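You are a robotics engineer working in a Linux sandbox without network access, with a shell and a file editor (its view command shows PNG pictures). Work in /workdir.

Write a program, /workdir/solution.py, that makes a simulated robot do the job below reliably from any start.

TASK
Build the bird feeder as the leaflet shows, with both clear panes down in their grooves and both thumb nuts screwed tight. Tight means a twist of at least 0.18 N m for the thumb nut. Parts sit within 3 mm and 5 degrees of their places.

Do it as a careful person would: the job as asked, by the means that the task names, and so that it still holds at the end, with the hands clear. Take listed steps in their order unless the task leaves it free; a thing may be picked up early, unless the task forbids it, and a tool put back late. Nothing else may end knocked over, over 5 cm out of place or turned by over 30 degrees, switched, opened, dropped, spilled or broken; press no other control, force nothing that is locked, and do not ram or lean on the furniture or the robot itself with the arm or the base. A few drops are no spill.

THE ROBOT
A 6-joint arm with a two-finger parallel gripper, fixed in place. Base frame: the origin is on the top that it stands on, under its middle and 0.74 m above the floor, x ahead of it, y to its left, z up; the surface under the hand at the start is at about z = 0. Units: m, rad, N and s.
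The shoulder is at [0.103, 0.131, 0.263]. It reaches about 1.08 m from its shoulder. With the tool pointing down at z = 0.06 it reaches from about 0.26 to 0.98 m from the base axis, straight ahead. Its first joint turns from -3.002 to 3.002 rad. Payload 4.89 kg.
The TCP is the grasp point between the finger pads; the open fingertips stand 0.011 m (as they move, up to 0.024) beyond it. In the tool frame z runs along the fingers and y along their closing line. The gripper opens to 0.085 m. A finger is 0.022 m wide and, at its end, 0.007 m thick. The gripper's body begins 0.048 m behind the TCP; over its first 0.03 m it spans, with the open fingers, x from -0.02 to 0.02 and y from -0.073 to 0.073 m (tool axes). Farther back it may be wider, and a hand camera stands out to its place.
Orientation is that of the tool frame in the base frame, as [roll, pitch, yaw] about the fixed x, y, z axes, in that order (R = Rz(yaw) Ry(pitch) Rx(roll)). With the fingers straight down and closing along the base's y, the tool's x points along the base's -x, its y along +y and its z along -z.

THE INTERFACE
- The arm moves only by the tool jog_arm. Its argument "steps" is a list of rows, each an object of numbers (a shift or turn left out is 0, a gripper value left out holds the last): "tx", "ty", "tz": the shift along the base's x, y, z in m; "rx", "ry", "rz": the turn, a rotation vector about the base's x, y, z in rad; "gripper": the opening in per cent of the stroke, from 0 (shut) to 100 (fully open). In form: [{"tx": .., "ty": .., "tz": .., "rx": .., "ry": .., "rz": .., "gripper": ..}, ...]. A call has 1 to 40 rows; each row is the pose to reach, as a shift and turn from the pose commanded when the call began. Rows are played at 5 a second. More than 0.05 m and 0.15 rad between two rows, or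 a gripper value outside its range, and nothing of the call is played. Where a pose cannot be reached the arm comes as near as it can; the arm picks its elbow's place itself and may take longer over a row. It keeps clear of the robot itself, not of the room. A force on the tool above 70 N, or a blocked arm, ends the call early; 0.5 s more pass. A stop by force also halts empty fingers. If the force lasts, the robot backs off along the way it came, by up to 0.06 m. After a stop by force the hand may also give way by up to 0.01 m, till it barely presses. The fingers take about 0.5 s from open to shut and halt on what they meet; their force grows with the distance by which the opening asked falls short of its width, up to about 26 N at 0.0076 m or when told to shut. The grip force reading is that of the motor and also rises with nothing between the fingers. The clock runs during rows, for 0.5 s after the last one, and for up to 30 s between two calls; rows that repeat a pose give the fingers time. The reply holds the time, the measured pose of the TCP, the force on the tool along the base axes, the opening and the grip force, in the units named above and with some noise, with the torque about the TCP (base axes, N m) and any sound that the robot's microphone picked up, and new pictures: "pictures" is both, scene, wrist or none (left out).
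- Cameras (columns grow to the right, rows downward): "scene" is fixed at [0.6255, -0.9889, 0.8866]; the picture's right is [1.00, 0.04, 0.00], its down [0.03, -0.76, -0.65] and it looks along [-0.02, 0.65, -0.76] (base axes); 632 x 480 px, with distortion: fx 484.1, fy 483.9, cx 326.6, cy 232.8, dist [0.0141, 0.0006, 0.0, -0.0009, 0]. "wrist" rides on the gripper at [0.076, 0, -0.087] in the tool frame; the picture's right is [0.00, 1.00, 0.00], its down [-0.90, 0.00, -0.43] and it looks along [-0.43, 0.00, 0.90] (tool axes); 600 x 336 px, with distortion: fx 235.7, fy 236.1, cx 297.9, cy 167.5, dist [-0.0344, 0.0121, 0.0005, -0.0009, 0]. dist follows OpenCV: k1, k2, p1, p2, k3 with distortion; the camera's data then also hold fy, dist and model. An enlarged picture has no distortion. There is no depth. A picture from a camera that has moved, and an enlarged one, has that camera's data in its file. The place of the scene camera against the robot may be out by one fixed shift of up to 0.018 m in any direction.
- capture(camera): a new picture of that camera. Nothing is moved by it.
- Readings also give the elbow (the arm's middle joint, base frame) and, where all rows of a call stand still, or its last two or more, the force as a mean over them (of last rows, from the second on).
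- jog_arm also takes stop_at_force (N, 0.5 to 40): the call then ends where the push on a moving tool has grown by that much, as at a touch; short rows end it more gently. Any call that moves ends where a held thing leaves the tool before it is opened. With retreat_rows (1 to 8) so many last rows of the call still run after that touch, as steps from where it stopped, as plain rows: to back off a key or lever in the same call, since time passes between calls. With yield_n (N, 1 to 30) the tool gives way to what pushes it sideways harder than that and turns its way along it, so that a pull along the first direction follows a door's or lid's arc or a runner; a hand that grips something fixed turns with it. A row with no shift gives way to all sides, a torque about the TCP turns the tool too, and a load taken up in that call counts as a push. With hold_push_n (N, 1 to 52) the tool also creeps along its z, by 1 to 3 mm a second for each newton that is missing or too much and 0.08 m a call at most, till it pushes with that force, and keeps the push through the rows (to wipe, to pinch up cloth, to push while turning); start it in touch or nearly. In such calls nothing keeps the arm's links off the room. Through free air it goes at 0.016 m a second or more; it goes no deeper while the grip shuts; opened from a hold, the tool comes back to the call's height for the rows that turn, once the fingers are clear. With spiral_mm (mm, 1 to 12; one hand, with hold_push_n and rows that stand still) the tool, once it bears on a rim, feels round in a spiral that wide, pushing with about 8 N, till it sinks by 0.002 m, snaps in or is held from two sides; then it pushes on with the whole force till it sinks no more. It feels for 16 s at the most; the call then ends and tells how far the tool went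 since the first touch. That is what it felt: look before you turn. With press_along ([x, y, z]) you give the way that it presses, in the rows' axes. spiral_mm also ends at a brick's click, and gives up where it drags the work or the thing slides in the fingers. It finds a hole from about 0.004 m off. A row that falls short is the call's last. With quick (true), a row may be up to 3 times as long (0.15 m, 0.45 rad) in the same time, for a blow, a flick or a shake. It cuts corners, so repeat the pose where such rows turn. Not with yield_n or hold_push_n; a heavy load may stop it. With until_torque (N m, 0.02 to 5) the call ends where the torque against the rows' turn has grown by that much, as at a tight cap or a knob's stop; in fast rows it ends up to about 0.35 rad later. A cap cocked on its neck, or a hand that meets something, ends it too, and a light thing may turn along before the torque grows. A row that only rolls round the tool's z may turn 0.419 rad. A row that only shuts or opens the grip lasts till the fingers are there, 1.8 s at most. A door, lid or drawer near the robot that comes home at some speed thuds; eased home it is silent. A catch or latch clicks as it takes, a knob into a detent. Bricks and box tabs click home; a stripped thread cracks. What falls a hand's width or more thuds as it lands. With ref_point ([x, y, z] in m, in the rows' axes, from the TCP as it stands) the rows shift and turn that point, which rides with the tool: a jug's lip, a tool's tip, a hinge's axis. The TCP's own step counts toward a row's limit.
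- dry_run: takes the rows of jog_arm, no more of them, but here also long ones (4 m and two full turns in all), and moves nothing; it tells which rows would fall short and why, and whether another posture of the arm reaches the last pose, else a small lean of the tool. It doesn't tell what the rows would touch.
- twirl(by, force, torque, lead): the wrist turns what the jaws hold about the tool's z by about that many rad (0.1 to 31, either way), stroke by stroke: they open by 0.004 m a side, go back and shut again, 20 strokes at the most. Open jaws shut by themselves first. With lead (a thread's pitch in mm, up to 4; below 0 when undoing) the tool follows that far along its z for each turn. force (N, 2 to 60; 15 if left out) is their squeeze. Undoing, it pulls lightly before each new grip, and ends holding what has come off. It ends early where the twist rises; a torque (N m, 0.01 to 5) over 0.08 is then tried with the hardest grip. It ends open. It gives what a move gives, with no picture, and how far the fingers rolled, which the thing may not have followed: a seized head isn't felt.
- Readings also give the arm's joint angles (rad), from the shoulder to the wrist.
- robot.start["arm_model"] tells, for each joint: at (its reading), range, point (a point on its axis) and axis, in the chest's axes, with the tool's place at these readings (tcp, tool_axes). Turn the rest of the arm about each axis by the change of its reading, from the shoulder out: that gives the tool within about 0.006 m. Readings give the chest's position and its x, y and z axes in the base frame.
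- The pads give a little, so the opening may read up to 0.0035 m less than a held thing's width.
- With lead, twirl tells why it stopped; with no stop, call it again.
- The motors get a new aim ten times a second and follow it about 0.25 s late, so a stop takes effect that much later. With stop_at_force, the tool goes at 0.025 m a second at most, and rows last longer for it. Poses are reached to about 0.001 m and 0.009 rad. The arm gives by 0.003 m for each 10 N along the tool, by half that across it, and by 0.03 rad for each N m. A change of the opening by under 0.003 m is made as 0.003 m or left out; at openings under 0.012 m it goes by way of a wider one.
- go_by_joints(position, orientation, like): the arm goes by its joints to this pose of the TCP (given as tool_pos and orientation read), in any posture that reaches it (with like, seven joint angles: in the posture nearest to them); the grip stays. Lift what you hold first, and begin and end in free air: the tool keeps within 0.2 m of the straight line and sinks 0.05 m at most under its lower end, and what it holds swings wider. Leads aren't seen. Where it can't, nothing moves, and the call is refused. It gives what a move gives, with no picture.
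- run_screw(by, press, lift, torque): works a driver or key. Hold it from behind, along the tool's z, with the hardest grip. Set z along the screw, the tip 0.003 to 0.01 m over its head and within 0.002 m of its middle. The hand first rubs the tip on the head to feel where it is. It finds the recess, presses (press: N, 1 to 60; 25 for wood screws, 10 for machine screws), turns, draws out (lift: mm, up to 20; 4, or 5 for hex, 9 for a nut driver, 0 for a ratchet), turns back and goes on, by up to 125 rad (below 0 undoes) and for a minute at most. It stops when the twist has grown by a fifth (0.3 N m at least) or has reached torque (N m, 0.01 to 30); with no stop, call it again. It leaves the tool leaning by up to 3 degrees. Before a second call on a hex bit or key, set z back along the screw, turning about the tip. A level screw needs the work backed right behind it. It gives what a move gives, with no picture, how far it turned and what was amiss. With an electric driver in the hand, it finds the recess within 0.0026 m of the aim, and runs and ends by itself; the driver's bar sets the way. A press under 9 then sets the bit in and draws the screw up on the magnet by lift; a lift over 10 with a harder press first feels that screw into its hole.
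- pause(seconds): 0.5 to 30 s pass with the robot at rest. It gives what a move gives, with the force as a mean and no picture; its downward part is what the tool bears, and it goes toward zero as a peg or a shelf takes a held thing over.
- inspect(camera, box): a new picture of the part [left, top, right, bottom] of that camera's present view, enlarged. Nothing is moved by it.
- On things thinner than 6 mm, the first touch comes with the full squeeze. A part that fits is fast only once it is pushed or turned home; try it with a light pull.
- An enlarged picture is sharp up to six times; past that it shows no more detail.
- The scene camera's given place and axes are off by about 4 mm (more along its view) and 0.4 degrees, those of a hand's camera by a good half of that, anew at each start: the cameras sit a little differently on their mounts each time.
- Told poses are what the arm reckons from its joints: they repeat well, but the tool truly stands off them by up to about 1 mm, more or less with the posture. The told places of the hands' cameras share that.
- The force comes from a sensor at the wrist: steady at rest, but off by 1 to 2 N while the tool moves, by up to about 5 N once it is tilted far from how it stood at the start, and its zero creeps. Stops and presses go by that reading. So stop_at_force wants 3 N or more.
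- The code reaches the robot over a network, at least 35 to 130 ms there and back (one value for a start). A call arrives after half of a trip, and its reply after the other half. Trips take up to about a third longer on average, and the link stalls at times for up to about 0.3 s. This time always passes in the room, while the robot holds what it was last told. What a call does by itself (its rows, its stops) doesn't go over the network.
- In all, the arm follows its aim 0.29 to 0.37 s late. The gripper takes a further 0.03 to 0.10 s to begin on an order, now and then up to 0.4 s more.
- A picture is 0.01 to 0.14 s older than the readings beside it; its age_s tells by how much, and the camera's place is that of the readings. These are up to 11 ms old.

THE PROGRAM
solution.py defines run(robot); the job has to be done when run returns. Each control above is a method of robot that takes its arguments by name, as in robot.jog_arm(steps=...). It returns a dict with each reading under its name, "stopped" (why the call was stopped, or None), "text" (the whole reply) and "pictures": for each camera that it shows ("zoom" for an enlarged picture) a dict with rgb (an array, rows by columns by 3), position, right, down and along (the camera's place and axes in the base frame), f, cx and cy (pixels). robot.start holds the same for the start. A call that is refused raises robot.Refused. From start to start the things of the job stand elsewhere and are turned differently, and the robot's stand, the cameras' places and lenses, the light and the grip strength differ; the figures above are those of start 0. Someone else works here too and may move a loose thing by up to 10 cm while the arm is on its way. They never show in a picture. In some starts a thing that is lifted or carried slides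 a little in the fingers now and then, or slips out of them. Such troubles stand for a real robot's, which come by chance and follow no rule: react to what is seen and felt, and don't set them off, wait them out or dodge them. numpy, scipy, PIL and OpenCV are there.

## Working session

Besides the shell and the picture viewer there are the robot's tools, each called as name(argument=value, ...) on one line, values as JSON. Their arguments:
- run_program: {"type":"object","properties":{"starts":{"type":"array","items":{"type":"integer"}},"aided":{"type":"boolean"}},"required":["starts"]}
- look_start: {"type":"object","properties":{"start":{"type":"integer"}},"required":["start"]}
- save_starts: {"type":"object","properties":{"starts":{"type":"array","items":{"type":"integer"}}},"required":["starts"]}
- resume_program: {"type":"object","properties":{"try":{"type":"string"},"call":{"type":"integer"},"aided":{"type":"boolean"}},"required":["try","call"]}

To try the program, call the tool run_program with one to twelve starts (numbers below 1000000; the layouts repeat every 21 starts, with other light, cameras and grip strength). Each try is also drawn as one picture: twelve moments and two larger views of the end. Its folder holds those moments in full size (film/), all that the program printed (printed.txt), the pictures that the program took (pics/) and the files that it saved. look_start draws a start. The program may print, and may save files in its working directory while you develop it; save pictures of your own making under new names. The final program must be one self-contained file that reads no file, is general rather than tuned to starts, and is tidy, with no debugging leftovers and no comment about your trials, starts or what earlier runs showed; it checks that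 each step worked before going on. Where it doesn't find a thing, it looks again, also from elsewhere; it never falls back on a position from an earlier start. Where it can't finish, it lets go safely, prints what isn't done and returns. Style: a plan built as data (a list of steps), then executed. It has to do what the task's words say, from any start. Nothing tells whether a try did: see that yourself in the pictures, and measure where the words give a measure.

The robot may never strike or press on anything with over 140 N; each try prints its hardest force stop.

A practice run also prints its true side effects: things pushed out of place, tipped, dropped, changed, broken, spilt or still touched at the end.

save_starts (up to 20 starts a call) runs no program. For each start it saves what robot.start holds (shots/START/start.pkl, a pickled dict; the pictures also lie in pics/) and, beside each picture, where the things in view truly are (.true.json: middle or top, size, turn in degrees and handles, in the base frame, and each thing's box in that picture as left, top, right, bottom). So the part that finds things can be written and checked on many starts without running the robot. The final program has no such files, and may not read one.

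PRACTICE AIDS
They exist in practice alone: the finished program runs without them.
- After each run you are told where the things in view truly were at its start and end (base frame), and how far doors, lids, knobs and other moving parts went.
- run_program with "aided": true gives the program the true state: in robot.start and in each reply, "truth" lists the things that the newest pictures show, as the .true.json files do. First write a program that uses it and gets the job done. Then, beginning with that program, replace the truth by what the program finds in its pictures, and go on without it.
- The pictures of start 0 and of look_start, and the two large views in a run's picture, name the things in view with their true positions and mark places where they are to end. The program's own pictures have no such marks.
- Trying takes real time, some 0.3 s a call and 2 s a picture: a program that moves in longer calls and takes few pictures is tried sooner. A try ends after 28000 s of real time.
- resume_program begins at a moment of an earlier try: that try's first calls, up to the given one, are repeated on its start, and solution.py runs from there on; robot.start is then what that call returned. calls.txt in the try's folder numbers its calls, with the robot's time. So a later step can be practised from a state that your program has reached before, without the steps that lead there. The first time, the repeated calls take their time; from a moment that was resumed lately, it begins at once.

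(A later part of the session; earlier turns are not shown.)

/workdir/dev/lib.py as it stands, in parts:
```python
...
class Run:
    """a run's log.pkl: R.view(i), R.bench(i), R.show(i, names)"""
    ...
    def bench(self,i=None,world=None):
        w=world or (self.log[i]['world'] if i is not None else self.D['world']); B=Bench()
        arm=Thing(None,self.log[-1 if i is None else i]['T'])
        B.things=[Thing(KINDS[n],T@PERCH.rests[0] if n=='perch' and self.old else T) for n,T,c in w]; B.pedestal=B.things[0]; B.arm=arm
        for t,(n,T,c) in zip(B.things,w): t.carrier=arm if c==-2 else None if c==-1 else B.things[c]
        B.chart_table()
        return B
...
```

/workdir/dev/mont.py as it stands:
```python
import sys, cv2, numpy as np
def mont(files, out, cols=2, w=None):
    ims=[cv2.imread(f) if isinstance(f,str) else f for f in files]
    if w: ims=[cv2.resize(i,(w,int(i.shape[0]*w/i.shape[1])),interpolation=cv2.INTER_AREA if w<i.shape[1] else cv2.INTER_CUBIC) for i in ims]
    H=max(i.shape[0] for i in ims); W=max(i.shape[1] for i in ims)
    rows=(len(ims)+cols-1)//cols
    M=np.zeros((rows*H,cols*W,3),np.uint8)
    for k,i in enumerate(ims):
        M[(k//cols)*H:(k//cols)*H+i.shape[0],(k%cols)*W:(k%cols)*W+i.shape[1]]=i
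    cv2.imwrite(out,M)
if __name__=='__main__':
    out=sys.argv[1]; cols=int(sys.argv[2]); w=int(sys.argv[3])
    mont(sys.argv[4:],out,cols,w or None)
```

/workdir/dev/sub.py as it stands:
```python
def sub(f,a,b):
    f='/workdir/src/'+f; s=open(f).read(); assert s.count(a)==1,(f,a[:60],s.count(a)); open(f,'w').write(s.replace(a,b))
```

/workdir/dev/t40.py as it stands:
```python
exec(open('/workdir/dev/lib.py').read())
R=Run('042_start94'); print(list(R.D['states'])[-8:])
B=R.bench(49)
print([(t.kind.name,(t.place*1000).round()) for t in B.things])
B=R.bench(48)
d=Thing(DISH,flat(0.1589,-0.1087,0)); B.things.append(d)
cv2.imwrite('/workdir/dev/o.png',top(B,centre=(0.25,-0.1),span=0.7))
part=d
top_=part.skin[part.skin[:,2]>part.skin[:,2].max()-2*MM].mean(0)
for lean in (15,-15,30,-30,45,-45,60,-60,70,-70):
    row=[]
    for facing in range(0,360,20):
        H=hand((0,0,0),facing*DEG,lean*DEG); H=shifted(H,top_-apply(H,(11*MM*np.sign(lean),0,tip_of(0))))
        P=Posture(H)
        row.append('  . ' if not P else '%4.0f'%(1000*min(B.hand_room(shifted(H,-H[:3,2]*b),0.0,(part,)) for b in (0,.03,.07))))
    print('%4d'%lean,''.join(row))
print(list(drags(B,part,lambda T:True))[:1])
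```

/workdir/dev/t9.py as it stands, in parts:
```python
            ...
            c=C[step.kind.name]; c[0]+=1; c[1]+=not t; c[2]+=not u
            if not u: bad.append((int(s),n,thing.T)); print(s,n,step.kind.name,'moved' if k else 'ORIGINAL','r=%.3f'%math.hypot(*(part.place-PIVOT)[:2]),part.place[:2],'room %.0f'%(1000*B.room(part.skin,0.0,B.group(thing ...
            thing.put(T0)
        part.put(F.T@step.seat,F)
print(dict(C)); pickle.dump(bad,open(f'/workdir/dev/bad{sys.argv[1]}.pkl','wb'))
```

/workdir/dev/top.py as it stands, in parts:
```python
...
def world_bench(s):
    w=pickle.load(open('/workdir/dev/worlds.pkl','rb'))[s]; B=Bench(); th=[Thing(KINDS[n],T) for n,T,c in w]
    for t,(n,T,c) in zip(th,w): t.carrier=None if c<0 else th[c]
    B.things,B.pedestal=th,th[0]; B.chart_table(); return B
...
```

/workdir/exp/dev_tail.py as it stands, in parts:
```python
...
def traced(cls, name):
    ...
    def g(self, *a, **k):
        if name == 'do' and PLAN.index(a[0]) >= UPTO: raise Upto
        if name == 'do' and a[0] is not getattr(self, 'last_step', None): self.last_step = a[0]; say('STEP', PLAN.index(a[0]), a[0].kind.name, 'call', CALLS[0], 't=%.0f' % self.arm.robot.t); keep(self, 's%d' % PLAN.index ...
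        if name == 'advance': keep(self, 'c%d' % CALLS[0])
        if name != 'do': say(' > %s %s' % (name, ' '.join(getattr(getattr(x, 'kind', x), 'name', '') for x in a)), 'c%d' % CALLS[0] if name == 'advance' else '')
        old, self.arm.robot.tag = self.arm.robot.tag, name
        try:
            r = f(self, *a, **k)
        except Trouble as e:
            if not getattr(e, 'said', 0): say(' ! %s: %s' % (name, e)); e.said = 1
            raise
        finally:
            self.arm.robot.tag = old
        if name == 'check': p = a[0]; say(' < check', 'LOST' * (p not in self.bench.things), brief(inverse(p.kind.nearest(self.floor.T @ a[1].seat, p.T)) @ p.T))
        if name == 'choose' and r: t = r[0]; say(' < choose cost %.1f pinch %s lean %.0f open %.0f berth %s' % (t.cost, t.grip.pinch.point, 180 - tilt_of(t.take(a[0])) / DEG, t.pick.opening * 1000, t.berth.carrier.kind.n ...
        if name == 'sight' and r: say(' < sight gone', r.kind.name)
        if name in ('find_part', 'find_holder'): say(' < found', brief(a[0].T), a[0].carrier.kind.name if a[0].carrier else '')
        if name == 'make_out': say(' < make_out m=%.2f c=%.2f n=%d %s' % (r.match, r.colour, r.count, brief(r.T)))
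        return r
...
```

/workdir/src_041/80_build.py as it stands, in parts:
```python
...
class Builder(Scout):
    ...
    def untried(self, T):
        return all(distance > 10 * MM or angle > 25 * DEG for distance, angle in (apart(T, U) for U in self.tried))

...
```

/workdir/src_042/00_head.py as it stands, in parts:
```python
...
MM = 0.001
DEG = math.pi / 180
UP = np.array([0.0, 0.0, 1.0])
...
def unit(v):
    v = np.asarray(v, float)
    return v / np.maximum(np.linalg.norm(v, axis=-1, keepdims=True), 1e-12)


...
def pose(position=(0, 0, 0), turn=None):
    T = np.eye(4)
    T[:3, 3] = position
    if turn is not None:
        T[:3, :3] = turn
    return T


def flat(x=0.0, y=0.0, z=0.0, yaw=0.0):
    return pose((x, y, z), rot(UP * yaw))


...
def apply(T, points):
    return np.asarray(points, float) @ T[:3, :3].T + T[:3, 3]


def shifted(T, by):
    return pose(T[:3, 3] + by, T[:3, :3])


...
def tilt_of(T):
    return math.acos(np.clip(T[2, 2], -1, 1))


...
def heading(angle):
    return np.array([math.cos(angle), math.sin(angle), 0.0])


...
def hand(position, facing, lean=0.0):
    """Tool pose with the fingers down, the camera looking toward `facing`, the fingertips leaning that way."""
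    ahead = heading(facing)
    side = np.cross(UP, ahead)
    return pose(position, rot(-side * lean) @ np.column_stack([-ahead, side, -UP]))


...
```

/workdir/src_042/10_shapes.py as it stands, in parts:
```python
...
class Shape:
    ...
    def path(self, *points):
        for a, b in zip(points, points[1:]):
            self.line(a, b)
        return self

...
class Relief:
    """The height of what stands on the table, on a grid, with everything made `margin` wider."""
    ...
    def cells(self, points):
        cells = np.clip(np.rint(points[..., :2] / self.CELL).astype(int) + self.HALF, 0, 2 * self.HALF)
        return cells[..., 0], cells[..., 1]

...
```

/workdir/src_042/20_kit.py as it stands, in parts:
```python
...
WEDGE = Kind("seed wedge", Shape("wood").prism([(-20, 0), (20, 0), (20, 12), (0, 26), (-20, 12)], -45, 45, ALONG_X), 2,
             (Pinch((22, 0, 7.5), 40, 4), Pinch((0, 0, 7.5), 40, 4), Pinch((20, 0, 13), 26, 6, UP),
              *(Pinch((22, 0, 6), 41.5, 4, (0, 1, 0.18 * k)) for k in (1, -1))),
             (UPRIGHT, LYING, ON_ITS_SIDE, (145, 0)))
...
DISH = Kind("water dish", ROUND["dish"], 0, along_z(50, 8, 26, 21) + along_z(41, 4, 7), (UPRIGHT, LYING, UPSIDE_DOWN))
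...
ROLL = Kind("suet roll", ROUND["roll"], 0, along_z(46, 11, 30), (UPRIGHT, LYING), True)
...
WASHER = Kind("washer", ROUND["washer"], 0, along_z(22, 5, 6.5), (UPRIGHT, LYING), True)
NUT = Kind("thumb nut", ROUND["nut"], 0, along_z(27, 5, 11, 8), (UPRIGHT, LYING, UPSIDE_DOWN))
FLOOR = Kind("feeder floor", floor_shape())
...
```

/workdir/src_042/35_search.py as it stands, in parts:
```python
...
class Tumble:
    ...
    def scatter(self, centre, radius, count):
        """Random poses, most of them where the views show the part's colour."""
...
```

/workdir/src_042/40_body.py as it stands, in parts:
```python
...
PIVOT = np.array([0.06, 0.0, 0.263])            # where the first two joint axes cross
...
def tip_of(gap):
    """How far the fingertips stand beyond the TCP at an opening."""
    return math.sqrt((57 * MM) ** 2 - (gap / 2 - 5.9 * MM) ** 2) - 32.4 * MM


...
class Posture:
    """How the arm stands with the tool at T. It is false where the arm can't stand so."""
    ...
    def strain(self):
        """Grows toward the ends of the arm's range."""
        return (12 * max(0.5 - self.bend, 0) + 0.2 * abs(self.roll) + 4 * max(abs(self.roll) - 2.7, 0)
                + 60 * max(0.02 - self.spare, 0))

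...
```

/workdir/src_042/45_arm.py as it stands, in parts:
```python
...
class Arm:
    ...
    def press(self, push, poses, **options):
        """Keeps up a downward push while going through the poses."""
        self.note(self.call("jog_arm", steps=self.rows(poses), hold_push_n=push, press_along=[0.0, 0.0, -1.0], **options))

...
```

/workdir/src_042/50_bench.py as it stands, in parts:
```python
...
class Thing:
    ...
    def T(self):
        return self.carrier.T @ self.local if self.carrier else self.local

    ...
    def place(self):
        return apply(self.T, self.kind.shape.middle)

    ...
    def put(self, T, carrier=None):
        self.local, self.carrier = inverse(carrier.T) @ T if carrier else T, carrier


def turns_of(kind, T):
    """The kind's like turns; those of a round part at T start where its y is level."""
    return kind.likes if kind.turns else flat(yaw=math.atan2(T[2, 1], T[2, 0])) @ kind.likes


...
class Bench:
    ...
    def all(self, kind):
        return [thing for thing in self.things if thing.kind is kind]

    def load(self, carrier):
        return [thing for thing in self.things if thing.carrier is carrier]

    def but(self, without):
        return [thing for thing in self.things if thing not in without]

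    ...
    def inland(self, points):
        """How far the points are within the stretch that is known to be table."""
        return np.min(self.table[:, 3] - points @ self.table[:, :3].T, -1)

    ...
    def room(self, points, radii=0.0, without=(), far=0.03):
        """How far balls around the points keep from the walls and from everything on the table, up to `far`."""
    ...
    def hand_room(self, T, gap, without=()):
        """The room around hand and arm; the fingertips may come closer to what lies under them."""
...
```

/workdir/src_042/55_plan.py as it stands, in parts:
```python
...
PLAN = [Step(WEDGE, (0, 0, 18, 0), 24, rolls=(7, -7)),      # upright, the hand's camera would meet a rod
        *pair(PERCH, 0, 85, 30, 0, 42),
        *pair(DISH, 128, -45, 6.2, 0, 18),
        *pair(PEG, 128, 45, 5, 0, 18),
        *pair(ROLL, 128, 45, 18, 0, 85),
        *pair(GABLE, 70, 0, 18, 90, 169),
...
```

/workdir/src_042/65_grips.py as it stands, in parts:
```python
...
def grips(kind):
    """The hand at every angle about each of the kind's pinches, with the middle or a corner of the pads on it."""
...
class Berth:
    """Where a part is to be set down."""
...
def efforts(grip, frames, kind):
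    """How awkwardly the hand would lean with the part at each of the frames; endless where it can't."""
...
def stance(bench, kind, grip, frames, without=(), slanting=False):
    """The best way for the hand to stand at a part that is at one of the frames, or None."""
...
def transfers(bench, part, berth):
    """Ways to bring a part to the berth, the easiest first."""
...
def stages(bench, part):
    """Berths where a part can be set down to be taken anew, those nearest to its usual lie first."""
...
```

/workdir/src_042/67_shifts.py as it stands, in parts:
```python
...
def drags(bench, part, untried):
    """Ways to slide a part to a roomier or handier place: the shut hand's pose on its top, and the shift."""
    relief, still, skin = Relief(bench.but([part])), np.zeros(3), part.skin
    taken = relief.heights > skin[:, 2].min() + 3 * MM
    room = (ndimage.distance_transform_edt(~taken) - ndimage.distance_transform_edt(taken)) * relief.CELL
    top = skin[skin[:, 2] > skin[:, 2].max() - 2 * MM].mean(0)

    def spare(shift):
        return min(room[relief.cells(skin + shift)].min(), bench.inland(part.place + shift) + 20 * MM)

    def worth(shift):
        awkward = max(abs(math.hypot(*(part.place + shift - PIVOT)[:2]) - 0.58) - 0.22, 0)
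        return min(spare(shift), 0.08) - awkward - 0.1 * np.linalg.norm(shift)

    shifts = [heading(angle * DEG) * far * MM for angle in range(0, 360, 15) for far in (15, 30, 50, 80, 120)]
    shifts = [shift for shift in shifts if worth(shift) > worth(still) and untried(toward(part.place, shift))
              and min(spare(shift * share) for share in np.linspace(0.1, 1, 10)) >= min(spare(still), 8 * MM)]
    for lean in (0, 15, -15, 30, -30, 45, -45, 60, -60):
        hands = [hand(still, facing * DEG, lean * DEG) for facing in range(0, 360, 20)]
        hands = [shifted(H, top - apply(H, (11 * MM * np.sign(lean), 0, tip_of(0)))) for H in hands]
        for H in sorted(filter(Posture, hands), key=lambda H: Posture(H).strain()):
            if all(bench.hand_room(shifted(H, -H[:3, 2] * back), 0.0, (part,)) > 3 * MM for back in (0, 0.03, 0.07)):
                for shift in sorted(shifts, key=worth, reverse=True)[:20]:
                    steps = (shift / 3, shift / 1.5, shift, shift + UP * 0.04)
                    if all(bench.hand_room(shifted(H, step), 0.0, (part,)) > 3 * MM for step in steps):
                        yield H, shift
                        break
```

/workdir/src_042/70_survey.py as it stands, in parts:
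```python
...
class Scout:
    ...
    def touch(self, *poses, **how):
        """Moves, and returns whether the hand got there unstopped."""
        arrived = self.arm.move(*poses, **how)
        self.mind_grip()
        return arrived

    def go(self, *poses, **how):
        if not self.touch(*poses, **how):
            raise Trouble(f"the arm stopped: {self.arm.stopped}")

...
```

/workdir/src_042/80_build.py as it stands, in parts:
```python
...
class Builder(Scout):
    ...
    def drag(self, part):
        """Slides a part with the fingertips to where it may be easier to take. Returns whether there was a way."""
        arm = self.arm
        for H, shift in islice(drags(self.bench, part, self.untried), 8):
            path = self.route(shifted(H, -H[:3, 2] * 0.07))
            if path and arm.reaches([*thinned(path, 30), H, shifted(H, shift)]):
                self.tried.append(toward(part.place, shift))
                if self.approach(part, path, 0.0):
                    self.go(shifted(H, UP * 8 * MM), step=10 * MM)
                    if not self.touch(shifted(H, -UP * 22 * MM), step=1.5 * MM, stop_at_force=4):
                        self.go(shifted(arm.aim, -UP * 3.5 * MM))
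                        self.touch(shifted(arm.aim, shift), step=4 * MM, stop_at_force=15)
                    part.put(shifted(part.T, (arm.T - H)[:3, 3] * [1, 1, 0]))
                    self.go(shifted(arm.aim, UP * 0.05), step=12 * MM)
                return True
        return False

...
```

```bash
cd /workdir && cat > dev/t41.py <<'EOF'
"""Monte Carlo: moved loose parts, is there a transfer, a stage or a drag?"""
exec(open('/workdir/dev/lib.py').read())
import collections
rng=np.random.default_rng(int(sys.argv[1])); N=int(sys.argv[2]); C=collections.defaultdict(lambda:[0,0,0,0]); bad=[]
for s in sys.argv[3:]:
    B=world_bench(int(s)); F=B.all(FLOOR)[0]
    for n,step in enumerate(PLAN):
        part=min([p for p in B.all(step.kind) if p.carrier is not F],key=lambda p:math.dist(p.place,F.place))
        T0=part.T
        for k in range(N if step.kind in (WEDGE,DISH,ROLL,WASHER,NUT) else 0):
            if not scatter(B,part,rng,5*MM): continue
            t=next(transfers(B,part,Berth(F,step.settings,step.travel)),None)
            u=t or next((t for b in stages(B,part) for t in transfers(B,part,b)),None)
            w=u or next(drags(B,part,lambda T:True),None)
            c=C[step.kind.name]; c[0]+=1; c[1]+=not t; c[2]+=not u; c[3]+=not w
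            if not u: bad.append((int(s),n,part.T,bool(w)))
            if not w: print(s,n,step.kind.name,'r=%.3f'%math.hypot(*(part.place-PIVOT)[:2]),part.place[:2],'room %.0f'%(1000*B.room(part.skin,0.0,[part],.08)),flush=True)
            part.put(T0)
        part.put(F.T@step.seat,F)
print(dict(C)); pickle.dump(bad,open(f'/workdir/dev/bad{sys.argv[1]}.pkl','wb'))
EOF
export OMP_NUM_THREADS=1 OPENBLAS_NUM_THREADS=1
(timeout 560 python3 dev/t41.py 1 6 0 1 2 3 4 5 6 7 8 9 > dev/mc1.txt 2>&1 &); timeout 560 python3 dev/t41.py 2 6 10 11 12 13 14 15 16 17 18 19 > dev/mc2.txt 2>&1; sleep 5; cat dev/mc1.txt dev/mc2.txt
```

```text
Traceback (most recent call last):
  File "/workdir/dev/t41.py", line 6, in <module>
    B=world_bench(int(s)); F=B.all(FLOOR)[0]
  File "<string>", line 18, in world_bench
KeyError: 0
12 4 water dish r=0.116 [ 0.18 -0.01] room 24
13 8 suet roll r=1.083 [ 0.91 -0.67] room 67
13 8 suet roll r=1.105 [ 0.92 -0.7 ] room 80
16 15 washer r=1.074 [ 0.91 -0.66] room 80
16 15 washer r=1.083 [ 0.9  -0.68] room 80
16 17 thumb nut r=1.075 [ 0.86 -0.72] room 80
Traceback (most recent call last):
  File "/workdir/dev/t41.py", line 6, in <module>
    B=world_bench(int(s)); F=B.all(FLOOR)[0]
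  File "<string>", line 18, in world_bench
KeyError: 18
```

```bash
cd /workdir && cat > dev/t42.py <<'EOF'
exec(open('/workdir/dev/lib.py').read())
W={}
for d in sorted(glob.glob('/workdir/runs/04[12]_start*'))+sorted(glob.glob('/workdir/runs/02[56]_start*')):
    s=int(d.split('start')[1])%21
    if s in W: continue
    try: R=Run(os.path.basename(d)); w=R.D['states']['s0']['world']
    except Exception as e: print(d,e); continue
    if len(w)==24 and any(n=='leaflet' for n,T,c in w): W[s]=w
print(sorted(W)); pickle.dump(W,open('/workdir/dev/worlds.pkl','wb'))
EOF
cp dev/worlds.pkl dev/worlds_old.pkl; python3 dev/t42.py
export OMP_NUM_THREADS=1 OPENBLAS_NUM_THREADS=1
(timeout 540 python3 dev/t41.py 1 12 0 1 2 3 4 5 6 7 8 9 > dev/mc1.txt 2>&1 &); timeout 540 python3 dev/t41.py 2 12 10 11 12 13 14 15 16 17 18 19 > dev/mc2.txt 2>&1; sleep 5; cat dev/mc1.txt dev/mc2.txt
```

```text
[0, 1, 2, 3, 4, 5, 6, 7, 8, 9, 10, 11, 12, 13, 14, 15, 16, 17, 18, 19]
2 4 water dish r=0.159 [ 0.14 -0.14] room 34
2 4 water dish r=0.164 [ 0.14 -0.15] room 34
2 4 water dish r=0.161 [ 0.14 -0.14] room 34
2 4 water dish r=0.194 [ 0.19 -0.14] room 16
2 17 thumb nut r=1.084 [ 0.88 -0.71] room 80
2 17 thumb nut r=1.068 [ 0.88 -0.68] room 80
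2 17 thumb nut r=1.075 [ 0.88 -0.7 ] room 80
3 8 suet roll r=1.085 [ 0.89 -0.7 ] room 80
3 8 suet roll r=1.085 [ 0.89 -0.69] room 80
3 8 suet roll r=1.081 [ 0.92 -0.65] room 80
4 4 water dish r=0.135 [ 0.15 -0.1 ] room 32
4 4 water dish r=0.137 [ 0.17 -0.08] room 34
6 8 suet roll r=1.083 [ 0.68 -0.89] room 80
6 8 suet roll r=1.080 [ 0.77 -0.81] room 80
6 8 suet roll r=1.084 [ 0.73 -0.85] room 80
6 8 suet roll r=1.086 [ 0.74 -0.85] room 80
12 8 suet roll r=1.090 [ 1.14 -0.18] room 80
13 8 suet roll r=1.095 [ 0.85 -0.76] room 80
13 8 suet roll r=1.084 [ 0.9  -0.68] room 67
13 8 suet roll r=1.084 [ 0.89 -0.69] room 66
13 8 suet roll r=1.080 [ 0.92 -0.65] room 64
13 8 suet roll r=1.073 [ 0.92 -0.65] room 56
16 15 washer r=1.082 [ 0.9  -0.68] room 80
16 15 washer r=1.079 [ 0.98 -0.57] room 80
16 15 washer r=1.099 [ 1.   -0.58] room 80
16 15 washer r=1.083 [ 1.   -0.54] room 80
16 17 thumb nut r=1.091 [ 0.88 -0.71] room 80
16 17 thumb nut r=1.076 [ 0.81 -0.77] room 80
16 17 thumb nut r=1.080 [ 0.83 -0.76] room 80
16 17 thumb nut r=1.084 [ 0.86 -0.74] room 80
18 8 suet roll r=1.099 [ 0.87 -0.75] room 80
18 8 suet roll r=1.088 [ 0.78 -0.82] room 80
18 8 suet roll r=1.098 [ 0.82 -0.79] room 80
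18 8 suet roll r=1.098 [ 0.87 -0.75] room 80
18 8 suet roll r=1.098 [ 0.78 -0.83] room 80
18 8 suet roll r=1.082 [ 0.88 -0.71] room 80
18 15 washer r=1.066 [ 0.74 -0.82] room 80
18 15 washer r=1.073 [ 0.7  -0.86] room 80
19 8 suet roll r=1.107 [ 0.87 -0.76] room 71
19 8 suet roll r=1.082 [ 0.86 -0.73] room 42
19 8 suet roll r=1.091 [ 0.77 -0.83] room 80
19 8 suet roll r=1.102 [ 0.84 -0.78] room 74
19 8 suet roll r=1.080 [ 0.86 -0.73] room 40
{'seed wedge': [108, 2, 0, 0], 'water dish': [240, 5, 1, 0], 'suet roll': [240, 20, 20, 17], 'washer': [240, 8, 8, 6], 'thumb nut': [240, 4, 4, 4]}
```

```bash
cd /workdir && cat dev/mc1.txt | tail -1; cat > dev/t43.py <<'EOF'
exec(open('/workdir/dev/lib.py').read())
B=world_bench(13); F=B.all(FLOOR)[0]
for kind in (ROLL,WASHER,NUT):
    step=[s for s in PLAN if s.kind is kind][0]
    part=B.all(kind)[0]; T0=part.T
    keep=B.things; B.things=[t for t in keep if t in (part,F,B.pedestal)]
    for r in np.arange(1.05,1.125,0.01):
        part.put(pose(PIVOT*[1,1,0]+heading(-45*DEG)*r))
        n=0; best=None
        here=part.T@turns_of(kind,part.T)
        for g in grips(kind):
            e=efforts(g,here,kind)
            if e.min()<np.inf and any(Posture(T) for T in (here@g.tool)[e<np.inf]):
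                n+=1
                st=stance(B,kind,g,here,slanting=True)
                if st and (not best or st.cost<best[0].cost): best=(st,g)
        t=next(transfers(B,part,Berth(F,step.settings,step.travel)),None)
        u=t or next((t for b in stages(B,part) for t in transfers(B,part,b)),None)
        w=next(drags(B,part,lambda T:True),None)
        print(kind.name,'%.3f'%r,n,best and 'lean %.0f'%(180-tilt_of(here[best[0].index]@best[1].tool)/DEG),bool(t),bool(u),bool(w),flush=True)
    part.put(T0); B.things=keep
EOF
python3 dev/t43.py; python3 - <<'EOF'
import pickle
D=pickle.load(open('/workdir/shots/0/start.pkl','rb'))
for j in D['arm_model']['joints'] if 'joints' in D['arm_model'] else D['arm_model']: print(j)
EOF
```

```text
8 8 suet roll r=1.075 [ 0.89 -0.69] room 80
suet roll 1.050 63 lean 45 True True True
suet roll 1.060 50 lean 52 True True True
suet roll 1.070 23 lean 52 True True True
suet roll 1.080 2 lean 52 True True True
suet roll 1.090 0 None False False False
suet roll 1.100 0 None False False False
suet roll 1.110 0 None False False False
suet roll 1.120 0 None False False False
washer 1.050 4 lean 45 True True True
washer 1.060 2 lean 45 True True True
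washer 1.070 0 None False False False
washer 1.080 0 None False False False
washer 1.090 0 None False False False
washer 1.100 0 None False False False
washer 1.110 0 None False False False
washer 1.120 0 None False False False
thumb nut 1.050 20 lean 52 True True True
thumb nut 1.060 16 lean 52 True True True
thumb nut 1.070 6 lean 52 True True True
thumb nut 1.080 0 None False False False
thumb nut 1.090 0 None False False False
thumb nut 1.100 0 None False False False
thumb nut 1.110 0 None False False False
thumb nut 1.120 0 None False False False
at
range
point
axis
slides
tcp
tool_axes
```

```bash
cd /workdir && cat > /tmp/e.py <<'EOF'
exec(open('/workdir/dev/sub.py').read())
sub('67_shifts.py','''    for lean in (0, 15, -15, 30, -30, 45, -45, 60, -60):
        hands = [hand(still, facing * DEG, lean * DEG) for facing in range(0, 360, 20)]
        hands = [shifted(H, top - apply(H, (11 * MM * np.sign(lean), 0, tip_of(0)))) for H in hands]
        for H in sorted(filter(Posture, hands), key=lambda H: Posture(H).strain()):
            if all(bench.hand_room(shifted(H, -H[:3, 2] * back), 0.0, (part,)) > 3 * MM for back in (0, 0.03, 0.07)):
                for shift in sorted(shifts, key=worth, reverse=True)[:20]:
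''','''    shifts = sorted(shifts, key=worth, reverse=True)[:30]
    spots = [top + unit(shift) * off * MM for shift in shifts[:1] for off in (0, 7)]
    for spot, lean, side in product(spots, (0, 15, 30, 38, 45, 52, 60), (1, -1)):
        hands = [hand(still, facing * DEG, side * lean * DEG) for facing in range(0, 360, 8)]
        hands = [shifted(H, spot - apply(H, (11 * MM * np.sign(side * lean), 0, tip_of(0)))) for H in hands]
        for H in sorted(filter(Posture, hands), key=lambda H: Posture(H).strain()):
            if all(bench.hand_room(shifted(H, -H[:3, 2] * back), 0.0, (part,)) > 3 * MM for back in (0, 0.03, 0.07)):
                for shift in shifts:
''')
EOF
python3 /tmp/e.py; cat > dev/t44.py <<'EOF'
exec(open('/workdir/dev/lib.py').read())
rng=np.random.default_rng(int(sys.argv[1])); c=[0,0,0,0]; bad=[]
for s in map(int,sys.argv[2:]):
    B=world_bench(s); F=B.all(FLOOR)[0]; step=PLAN[3]
    for part in B.all(DISH):
        T0=part.T
        if math.hypot(*(part.place-PIVOT)[:2])>.3: continue
        for k in range(25):
            part.put(T0)
            if not scatter(B,part,rng,5*MM): continue
            c[0]+=1
            if math.hypot(*(part.place-PIVOT)[:2])>.22: continue
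            t=next(transfers(B,part,Berth(F,step.settings,step.travel)),None)
            u=t or next((t for b in stages(B,part) for t in transfers(B,part,b)),None)
            t0=time.time(); w=u or next(drags(B,part,lambda T:True),None)
            c[1]+=not t; c[2]+=not u; c[3]+=not w
            if not u: bad.append((s,part.T)); print(s,'r=%.3f'%math.hypot(*(part.place-PIVOT)[:2]),(part.place[:2]*1000).round(),w and ('lean %.0f'%(180-tilt_of(w[0])/DEG),(w[1]*1000).round()),'%.1fs'%(time.time()-t0),flush=True)
        part.put(T0)
print(c); pickle.dump(bad,open(f'/workdir/dev/bad{sys.argv[1]}.pkl','wb'))
EOF
export OMP_NUM_THREADS=1 OPENBLAS_NUM_THREADS=1
python3 dev/t40.py | tail -2
(timeout 500 python3 dev/t44.py 1 0 1 2 3 4 5 6 7 8 9 > dev/mc1.txt 2>&1 &); timeout 500 python3 dev/t44.py 2 10 11 12 13 14 15 16 17 18 19 > dev/mc2.txt 2>&1; sleep 20; cat dev/mc1.txt dev/mc2.txt
```

```text
 -70   -9  -9  .   .   .   .   .   .   .   .   .   .  -17 -17 -17 -15  -1  -1
[]
2 r=0.183 [ 191. -128.] ('lean 30', array([ -4., -14.,   0.])) 0.2s
2 r=0.155 [ 154. -123.] None 0.4s
2 r=0.175 [ 191. -116.] ('lean 30', array([ -8., -29.,   0.])) 0.2s
2 r=0.179 [ 191. -121.] ('lean 30', array([ -8., -29.,   0.])) 0.2s
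4 r=0.161 [189. -96.] ('lean 38', array([  60., -104.,    0.])) 0.1s
4 r=0.151 [176. -97.] ('lean 38', array([  60., -104.,    0.])) 0.1s
4 r=0.142 [166. -94.] ('lean 45', array([  60., -104.,    0.])) 0.1s
6 r=0.186 [ 211. -108.] ('lean 52', array([  31., -116.,    0.])) 0.2s
[275, 20, 8, 1]
10 r=0.163 [ 166. -124.] ('lean 38', array([  -0., -120.,    0.])) 0.2s
10 r=0.192 [ 196. -135.] ('lean 30', array([  -0., -120.,    0.])) 0.1s
10 r=0.195 [ 204. -131.] ('lean 30', array([-21., -77.,   0.])) 0.1s
10 r=0.219 [ 219. -150.] ('lean 30', array([ -31., -116.,    0.])) 0.1s
10 r=0.184 [ 203. -116.] ('lean 30', array([ -8., -13.,   0.])) 0.1s
14 r=0.185 [ 133. -170.] None 0.5s
16 r=0.155 [ 111. -146.] None 0.3s
18 r=0.208 [ 242. -101.] None 0.6s
18 r=0.180 [ 208. -102.] ('lean 30', array([11., 11.,  0.])) 0.2s
18 r=0.214 [255. -87.] None 0.6s
[300, 13, 10, 4]
```

```bash
cd /workdir && cat > /tmp/e.py <<'EOF'
exec(open('/workdir/dev/sub.py').read())
sub('67_shifts.py','''    shifts = sorted(shifts, key=worth, reverse=True)[:30]
    spots = [top + unit(shift) * off * MM for shift in shifts[:1] for off in (0, 7)]
    for spot, lean, side in product(spots, (0, 15, 30, 38, 45, 52, 60), (1, -1)):
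        hands = [hand(still, facing * DEG, side * lean * DEG) for facing in range(0, 360, 8)]
        hands = [shifted(H, spot - apply(H, (11 * MM * np.sign(side * lean), 0, tip_of(0)))) for H in hands]
''','''    shifts.sort(key=worth, reverse=True)
    for short, lean, side in product((0, 7 * MM), (0, 15, 30, 38, 45, 52, 60), (1, -1)):
        hands = [hand(still, facing * DEG, side * lean * DEG) for facing in range(0, 360, 8)]
        corner = (11 * MM * np.sign(side * lean), 0, tip_of(0))
        hands = [shifted(H, top - short * unit(H[:3, 2] * [1, 1, 0]) - apply(H, corner)) for H in hands]
''')
EOF
python3 /tmp/e.py; cat >> dev/t40.py <<'EOF'
for H,s in islice(drags(B,part,lambda T:True),8): print(180-tilt_of(H)/DEG,H[:3,3]*1000,H[:3,2],s*1000)
EOF
export OMP_NUM_THREADS=1 OPENBLAS_NUM_THREADS=1
python3 dev/t40.py | tail -9
(timeout 500 python3 dev/t44.py 1 0 1 2 3 4 5 6 7 8 9 > dev/mc1.txt 2>&1 &); timeout 500 python3 dev/t44.py 2 10 11 12 13 14 15 16 17 18 19 > dev/mc2.txt 2>&1; sleep 20; cat dev/mc1.txt dev/mc2.txt; python3 dev/t43.py
```

```text
  70   .   .   .   .   .   .   . -1000  -3  -9  -9  .   .   .   .   .   .   . 
 -70   -9  -9  .   .   .   .   .   .   .   .   .   .  -17 -17 -17 -15  -1  -1
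[(array([[-0.72,  0.41, -0.56,  0.17],
       [ 0.32,  0.91,  0.25, -0.11],
       [ 0.62,  0.  , -0.79,  0.06],
       [ 0.  ,  0.  ,  0.  ,  1.  ]]), array([ 0.03, -0.12,  0.  ]))]
38.0 [ 171.04 -114.1    59.62] [-0.56  0.25 -0.79] [  31.06 -115.91    0.  ]
38.0 [ 171.67 -112.36   59.62] [-0.59  0.17 -0.79] [  31.06 -115.91    0.  ]
45.0 [ 172.81 -117.39   58.66] [-0.6   0.37 -0.71] [ 10.61 -10.61   0.  ]
2 r=0.183 [ 191. -128.] ('lean 30', array([ -4., -14.,   0.])) 0.1s
2 r=0.155 [ 154. -123.] None 0.4s
2 r=0.175 [ 191. -116.] ('lean 30', array([ -8., -29.,   0.])) 0.2s
2 r=0.179 [ 191. -121.] ('lean 30', array([ -8., -29.,   0.])) 0.1s
4 r=0.161 [189. -96.] ('lean 38', array([  60., -104.,    0.])) 0.1s
4 r=0.151 [176. -97.] ('lean 38', array([  60., -104.,    0.])) 0.1s
4 r=0.142 [166. -94.] ('lean 45', array([  60., -104.,    0.])) 0.1s
6 r=0.186 [ 211. -108.] ('lean 52', array([  31., -116.,    0.])) 0.2s
[275, 20, 8, 1]
10 r=0.163 [ 166. -124.] ('lean 38', array([  -0., -120.,    0.])) 0.1s
10 r=0.192 [ 196. -135.] ('lean 30', array([  -0., -120.,    0.])) 0.1s
10 r=0.195 [ 204. -131.] ('lean 30', array([-21., -77.,   0.])) 0.1s
10 r=0.219 [ 219. -150.] ('lean 30', array([ -31., -116.,    0.])) 0.1s
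10 r=0.184 [ 203. -116.] ('lean 30', array([ -8., -13.,   0.])) 0.1s
14 r=0.185 [ 133. -170.] None 0.5s
16 r=0.155 [ 111. -146.] None 0.3s
18 r=0.208 [ 242. -101.] None 0.6s
18 r=0.180 [ 208. -102.] ('lean 30', array([11., 11.,  0.])) 0.2s
18 r=0.214 [255. -87.] None 0.5s
[300, 13, 10, 4]
suet roll 1.050 63 lean 45 True True True
suet roll 1.060 50 lean 52 True True True
suet roll 1.070 23 lean 52 True True True
suet roll 1.080 2 lean 52 True True True
suet roll 1.090 0 None False False True
suet roll 1.100 0 None False False False
suet roll 1.110 0 None False False False
suet roll 1.120 0 None False False False
washer 1.050 4 lean 45 True True True
washer 1.060 2 lean 45 True True True
washer 1.070 0 None False False True
washer 1.080 0 None False False True
washer 1.090 0 None False False False
washer 1.100 0 None False False False
washer 1.110 0 None False False False
washer 1.120 0 None False False False
thumb nut 1.050 20 lean 52 True True True
thumb nut 1.060 16 lean 52 True True True
thumb nut 1.070 6 lean 52 True True True
thumb nut 1.080 0 None False False True
thumb nut 1.090 0 None False False False
thumb nut 1.100 0 None False False False
thumb nut 1.110 0 None False False False
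thumb nut 1.120 0 None False False False
```

```bash
cd /workdir && cat src/67_shifts.py && cat dev/mk.py && python3 - <<'EOF'
import pickle
D=pickle.load(open('/workdir/runs/042_start94/log.pkl','rb')); print(list(D['states']))
EOF
```

```text
# ---------------------------------------------------------------- parts that no grip reaches

def toward(place, shift):
    return flat(*place, math.atan2(shift[1], shift[0]))


def drags(bench, part, untried):
    """Ways to slide a part to a roomier or handier place: the shut hand's pose on its top, and the shift."""
    relief, still, skin = Relief(bench.but([part])), np.zeros(3), part.skin
    taken = relief.heights > skin[:, 2].min() + 3 * MM
    room = (ndimage.distance_transform_edt(~taken) - ndimage.distance_transform_edt(taken)) * relief.CELL
    top = skin[skin[:, 2] > skin[:, 2].max() - 2 * MM].mean(0)

    def spare(shift):
        return min(room[relief.cells(skin + shift)].min(), bench.inland(part.place + shift) + 20 * MM)

    def worth(shift):
        awkward = max(abs(math.hypot(*(part.place + shift - PIVOT)[:2]) - 0.58) - 0.22, 0)
        return min(spare(shift), 0.08) - awkward - 0.1 * np.linalg.norm(shift)

    shifts = [heading(angle * DEG) * far * MM for angle in range(0, 360, 15) for far in (15, 30, 50, 80, 120)]
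    shifts = [shift for shift in shifts if worth(shift) > worth(still) and untried(toward(part.place, shift))
              and min(spare(shift * share) for share in np.linspace(0.1, 1, 10)) >= min(spare(still), 8 * MM)]
    shifts.sort(key=worth, reverse=True)
    for short, lean, side in product((0, 7 * MM), (0, 15, 30, 38, 45, 52, 60), (1, -1)):
        hands = [hand(still, facing * DEG, side * lean * DEG) for facing in range(0, 360, 8)]
        corner = (11 * MM * np.sign(side * lean), 0, tip_of(0))
        hands = [shifted(H, top - short * unit(H[:3, 2] * [1, 1, 0]) - apply(H, corner)) for H in hands]
        for H in sorted(filter(Posture, hands), key=lambda H: Posture(H).strain()):
            if all(bench.hand_room(shifted(H, -H[:3, 2] * back), 0.0, (part,)) > 3 * MM for back in (0, 0.03, 0.07)):
                for shift in shifts:
                    steps = (shift / 3, shift / 1.5, shift, shift + UP * 0.04)
                    if all(bench.hand_room(shifted(H, step), 0.0, (part,)) > 3 * MM for step in steps):
                        yield H, shift
                        break
"""mk.py [upto=N] [resume=RUN:s5|c123] [drops=step:share,...] [exp=file] [final=1] -> builds solution.py"""
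import sys, glob, pickle, base64, re
o=dict(a.split('=') for a in sys.argv[1:]); res=''
src=''.join(open(f).read() for f in sorted(glob.glob('/workdir/src/*.py')))
if 'final' in o: open('/workdir/solution.py','w').write(src); sys.exit()
if 'resume' in o:
    d,i=o['resume'].split(':'); st=pickle.load(open('/workdir/runs/'+d+'/log.pkl','rb'))['states'][i]
    res=base64.b64encode(pickle.dumps(st)).decode(); print('resume at call',st['call'])
names='survey look_round take_stock settle_scene_camera do advance choose sight find_part find_holder make_out pick measure insert let_go free_hand twirl tighten check audit review drag stand_up shows_from_all_sides'.split()
tr=[n for n in names if re.search(r'def %s\(self'%n,src)]
open('/workdir/solution.py','w').write(src+f"\nUPTO={o.get('upto',99)}\nRESUME={res!r}\nTRACED={tr}\nDROPS={{{o.get('drops','')}}}\n"+open('/workdir/exp/dev_tail.py').read()+(open(o['exp']).read() if 'exp' in o else ''))
['s0', 'c28', 's1', 'c50', 's2', 'c73', 's3', 'c96', 'c116', 'c140', 'c164', 'c188', 'c212', 'c236', 'c260', 'c284', 'c308', 'c332', 'end']
```

```bash
cd /workdir && cat > /tmp/e.py <<'EOF'
exec(open('/workdir/dev/sub.py').read())
sub('67_shifts.py','''                    steps = (shift / 3, shift / 1.5, shift, shift + UP * 0.04)
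                    if all(bench.hand_room(shifted(H, step), 0.0, (part,)) > 3 * MM for step in steps):
''','''                    steps = [shift * share - hollow for share in np.linspace(0, 1, 5)] + [shift + UP * 0.04]
                    if all(bench.hand_room(shifted(H, step), 0.0, (part,)) > 3 * MM for step in steps):
''')
sub('67_shifts.py','''.mean(0)

    def spare''','''.mean(0)
    hollow = UP * 18 * MM * (part.kind is DISH and part.T[2, 2] > 0.9)

    def spare''')
EOF
python3 /tmp/e.py
export OMP_NUM_THREADS=1 OPENBLAS_NUM_THREADS=1
python3 dev/t40.py | tail -4
(timeout 500 python3 dev/t44.py 1 0 1 2 3 4 5 6 7 8 9 > dev/mc1.txt 2>&1 &); timeout 500 python3 dev/t44.py 2 10 11 12 13 14 15 16 17 18 19 > dev/mc2.txt 2>&1; sleep 10; cat dev/mc1.txt dev/mc2.txt
```

```text
 -60   -9  -7  .   .   .   .   .   .   .   .   .   .  -17 -17 -16 -16  -1  -1
  70   .   .   .   .   .   .   . -1000  -3  -9  -9  .   .   .   .   .   .   . 
 -70   -9  -9  .   .   .   .   .   .   .   .   .   .  -17 -17 -17 -15  -1  -1
[]
2 r=0.183 [ 191. -128.] None 0.6s
2 r=0.155 [ 154. -123.] None 0.4s
2 r=0.175 [ 191. -116.] None 0.6s
2 r=0.179 [ 191. -121.] None 0.6s
4 r=0.161 [189. -96.] ('lean 60', array([  60., -104.,    0.])) 0.5s
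4 r=0.151 [176. -97.] ('lean 52', array([  60., -104.,    0.])) 0.5s
4 r=0.142 [166. -94.] ('lean 60', array([  60., -104.,    0.])) 0.3s
6 r=0.186 [ 211. -108.] ('lean 52', array([  31., -116.,    0.])) 0.6s
[275, 20, 8, 4]
10 r=0.163 [ 166. -124.] None 1.2s
10 r=0.192 [ 196. -135.] None 1.0s
10 r=0.195 [ 204. -131.] ('lean 52', array([  -0., -120.,    0.])) 0.7s
10 r=0.219 [ 219. -150.] ('lean 45', array([ -31., -116.,    0.])) 0.3s
10 r=0.184 [ 203. -116.] None 0.8s
14 r=0.185 [ 133. -170.] None 0.5s
16 r=0.155 [ 111. -146.] None 0.3s
18 r=0.208 [ 242. -101.] None 0.6s
18 r=0.180 [ 208. -102.] None 0.7s
18 r=0.214 [255. -87.] None 0.6s
[300, 13, 10, 8]
```

```bash
cd /workdir && cat > src/67_shifts.py <<'EOF'


# ---------------------------------------------------------------- parts that no grip reaches

def toward(place, shift):
    return flat(*place, math.atan2(shift[1], shift[0]))


def hollow(part):
    """Whether the fingertips can hook into the part from above; on others they press."""
    return part.kind is DISH and part.T[2, 2] > 0.9


def drags(bench, part, untried):
    """Ways to slide a part to a roomier or handier place: the shut hand's pose on its top, and the hand's shift."""
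    relief, still, skin = Relief(bench.but([part])), np.zeros(3), part.skin
    taken = relief.heights > skin[:, 2].min() + 3 * MM
    room = (ndimage.distance_transform_edt(~taken) - ndimage.distance_transform_edt(taken)) * relief.CELL
    dip, play = (6 * MM, 12 * MM) if hollow(part) else (0.0, 0.0)
    top = skin[skin[:, 2] > skin[:, 2].max() - 2 * MM].mean(0) - UP * dip

    def spare(shift):
        return min(room[relief.cells(skin + shift)].min(), bench.inland(part.place + shift) + 20 * MM)

    def worth(shift):
        awkward = max(abs(math.hypot(*(part.place + shift - PIVOT)[:2]) - 0.58) - 0.22, 0)
        return min(spare(shift), 0.08) - awkward - 0.1 * np.linalg.norm(shift)

    def free(H, steps):
        return all(bench.hand_room(shifted(H, step), 0.0, (part,)) > 2 * MM for step in steps)

    shifts = [heading(angle * DEG) * far * MM for angle in range(0, 360, 15) for far in (15, 30, 50, 80, 120)]
    shifts = [shift for shift in shifts if worth(shift) > worth(still) and untried(toward(part.place, shift))
              and min(spare(shift * share) for share in np.linspace(0.1, 1, 10)) >= min(spare(still), 8 * MM)]
    shifts = [shift + unit(shift) * play for shift in sorted(shifts, key=worth, reverse=True)]
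    for short, lean, side in product((0, 7 * MM, 7 * MM + dip), (0, 15, 30, 38, 45, 52, 60), (1, -1)):
        hands = [hand(still, facing * DEG, side * lean * DEG) for facing in range(0, 360, 8)]
        corner = (11 * MM * np.sign(side * lean), 0, tip_of(0))
        hands = [shifted(H, top - short * unit(H[:3, 2] * [1, 1, 0]) - apply(H, corner)) for H in hands]
        for H in sorted(filter(Posture, hands), key=lambda H: Posture(H).strain()):
            if free(H, np.outer((0, 0.03, 0.07), -H[:3, 2])):
                for shift in shifts:
                    if free(H, [*np.linspace(shift, shift / 5, 5), shift + UP * 0.04]):
                        yield H, shift
                        break
EOF
cat > /tmp/e.py <<'EOF'
exec(open('/workdir/dev/sub.py').read())
sub('80_build.py','''                    if not self.touch(shifted(H, -UP * 22 * MM), step=1.5 * MM, stop_at_force=4):
                        self.go(shifted(arm.aim, -UP * 3.5 * MM))
                        self.touch(shifted(arm.aim, shift), step=4 * MM, stop_at_force=15)
''','''                    lowest = H if hollow(part) else shifted(H, -UP * 22 * MM)
                    bears = not self.touch(lowest, step=1.5 * MM, stop_at_force=4)
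                    if bears:
                        self.go(shifted(arm.aim, -UP * 3.5 * MM))
                    if bears or hollow(part):
                        self.touch(shifted(arm.aim, shift), step=4 * MM, stop_at_force=15)
''')
EOF
python3 /tmp/e.py
export OMP_NUM_THREADS=1 OPENBLAS_NUM_THREADS=1
python3 dev/t40.py | tail -8
(timeout 500 python3 dev/t44.py 1 0 1 2 3 4 5 6 7 8 9 > dev/mc1.txt 2>&1 &); timeout 500 python3 dev/t44.py 2 10 11 12 13 14 15 16 17 18 19 > dev/mc2.txt 2>&1; sleep 10; cat dev/mc1.txt dev/mc2.txt
```

```text
       [ 0.62,  0.  , -0.79,  0.05],
       [ 0.  ,  0.  ,  0.  ,  1.  ]]), array([-0.  , -0.13,  0.  ]))]
38.0 [ 171.04 -114.1    53.62] [-0.56  0.25 -0.79] [  -0. -132.    0.]
38.0 [ 171.67 -112.36   53.62] [-0.59  0.17 -0.79] [  -0. -132.    0.]
38.0 [ 175.26 -118.92   53.62] [-0.52  0.33 -0.79] [  -0. -132.    0.]
38.0 [ 176.52 -116.55   53.62] [-0.56  0.25 -0.79] [ 13.5  -23.38   0.  ]
38.0 [ 177.44 -114.02   53.62] [-0.59  0.17 -0.79] [  -0. -132.    0.]
38.0 [ 178.   -111.38   53.62] [-0.61  0.09 -0.79] [  -0. -132.    0.]
2 r=0.183 [ 191. -128.] ('lean 30', array([ -7., -26.,   0.])) 0.2s
2 r=0.155 [ 154. -123.] ('lean 38', array([23., 13.,  0.])) 0.5s
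2 r=0.175 [ 191. -116.] None 0.8s
2 r=0.179 [ 191. -121.] None 0.8s
4 r=0.161 [189. -96.] ('lean 38', array([  66., -114.,    0.])) 0.1s
4 r=0.151 [176. -97.] ('lean 38', array([  66., -114.,    0.])) 0.1s
4 r=0.142 [166. -94.] ('lean 38', array([  66., -114.,    0.])) 0.1s
6 r=0.186 [ 211. -108.] ('lean 52', array([  34., -128.,    0.])) 0.2s
[275, 20, 8, 2]
10 r=0.163 [ 166. -124.] ('lean 38', array([  -0., -132.,    0.])) 0.1s
10 r=0.192 [ 196. -135.] ('lean 30', array([-16., -60.,   0.])) 0.4s
10 r=0.195 [ 204. -131.] ('lean 45', array([  -0., -132.,    0.])) 0.2s
10 r=0.219 [ 219. -150.] ('lean 30', array([ -34., -128.,    0.])) 0.1s
10 r=0.184 [ 203. -116.] ('lean 30', array([21., 36.,  0.])) 0.2s
14 r=0.185 [ 133. -170.] None 0.7s
16 r=0.155 [ 111. -146.] None 0.4s
18 r=0.208 [ 242. -101.] None 0.8s
18 r=0.180 [ 208. -102.] None 0.8s
18 r=0.214 [255. -87.] None 0.8s
[300, 13, 10, 5]
```

```bash
cd /workdir && python3 dev/mk.py resume=042_start94:c116 upto=4
```

```text
resume at call 116
```

resume_program(try="042_start94", call=116, aided=true)

```text
start 94: the program ran to its end; ended at 353 s after 68 calls; force stops 0; side effects: none; picture: runs/043_start94/film.png
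truly, at the start (base frame, m): feeder floor middle [0.552, -0.271, 0.085], turned -47.0 degrees; gable middle [0.351, -0.098, 0.061], turned -127.0 degrees; hopper pane middle [0.298, -0.169, 0.044], turned -37.0 degrees; perch middle [0.389, -0.431, 0.02], turned -57.0 degrees; suet peg middle [0.477, -0.56, 0.045], turned -52.0 degrees; suet roll middle [0.667, -0.546, 0.023], turned -82.0 degrees; water dish middle [0.331, 0.079, 0.017], turned -149.0 degrees; sealing washer middle [0.78, -0.692, 0.005], turned 106.0 degrees; gable middle [0.385, -0.052, 0.061], turned -127.0 degrees; hopper pane middle [0.322, -0.137, 0.044], turned -37.0 degrees; perch middle [0.426, -0.407, 0.02], turned -57.0 degrees; suet peg middle [0.514, -0.53, 0.045], turned -52.0 degrees; suet roll middle [0.568, -0.624, 0.023], turned -158.0 degrees; water dish middle [0.184, -0.187, 0.017], turned -7.0 degrees; sealing washer middle [0.714, -0.648, 0.005], turned 19.0 degrees; seed wedge middle [0.285, -0.273, 0.013], turned -36.0 degrees
truly, at the end (base frame, m): feeder floor middle [0.552, -0.271, 0.085], turned -47.0 degrees; gable middle [0.351, -0.098, 0.061], turned -127.0 degrees; hopper pane middle [0.298, -0.169, 0.044], turned -37.0 degrees; perch middle [0.49, -0.328, 0.036], turned -47.0 degrees; suet peg middle [0.477, -0.56, 0.045], turned -52.0 degrees; suet roll middle [0.667, -0.546, 0.023], turned -82.0 degrees; water dish middle [0.331, 0.079, 0.017], turned -149.0 degrees; sealing washer middle [0.78, -0.692, 0.005], turned 106.0 degrees; gable middle [0.385, -0.052, 0.061], turned -127.0 degrees; hopper pane middle [0.322, -0.137, 0.044], turned -37.0 degrees; perch middle [0.614, -0.213, 0.036], turned -47.0 degrees; suet peg middle [0.514, -0.53, 0.045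], turned -52.0 degrees; suet roll middle [0.568, -0.624, 0.023], turned -158.0 degrees; water dish middle [0.606, -0.395, 0.023], turned 6.0 degrees; sealing washer middle [0.714, -0.648, 0.005], turned 19.0 degrees; seed wedge middle [0.551, -0.271, 0.031], turned -47.0 degrees
left [] t=353
```

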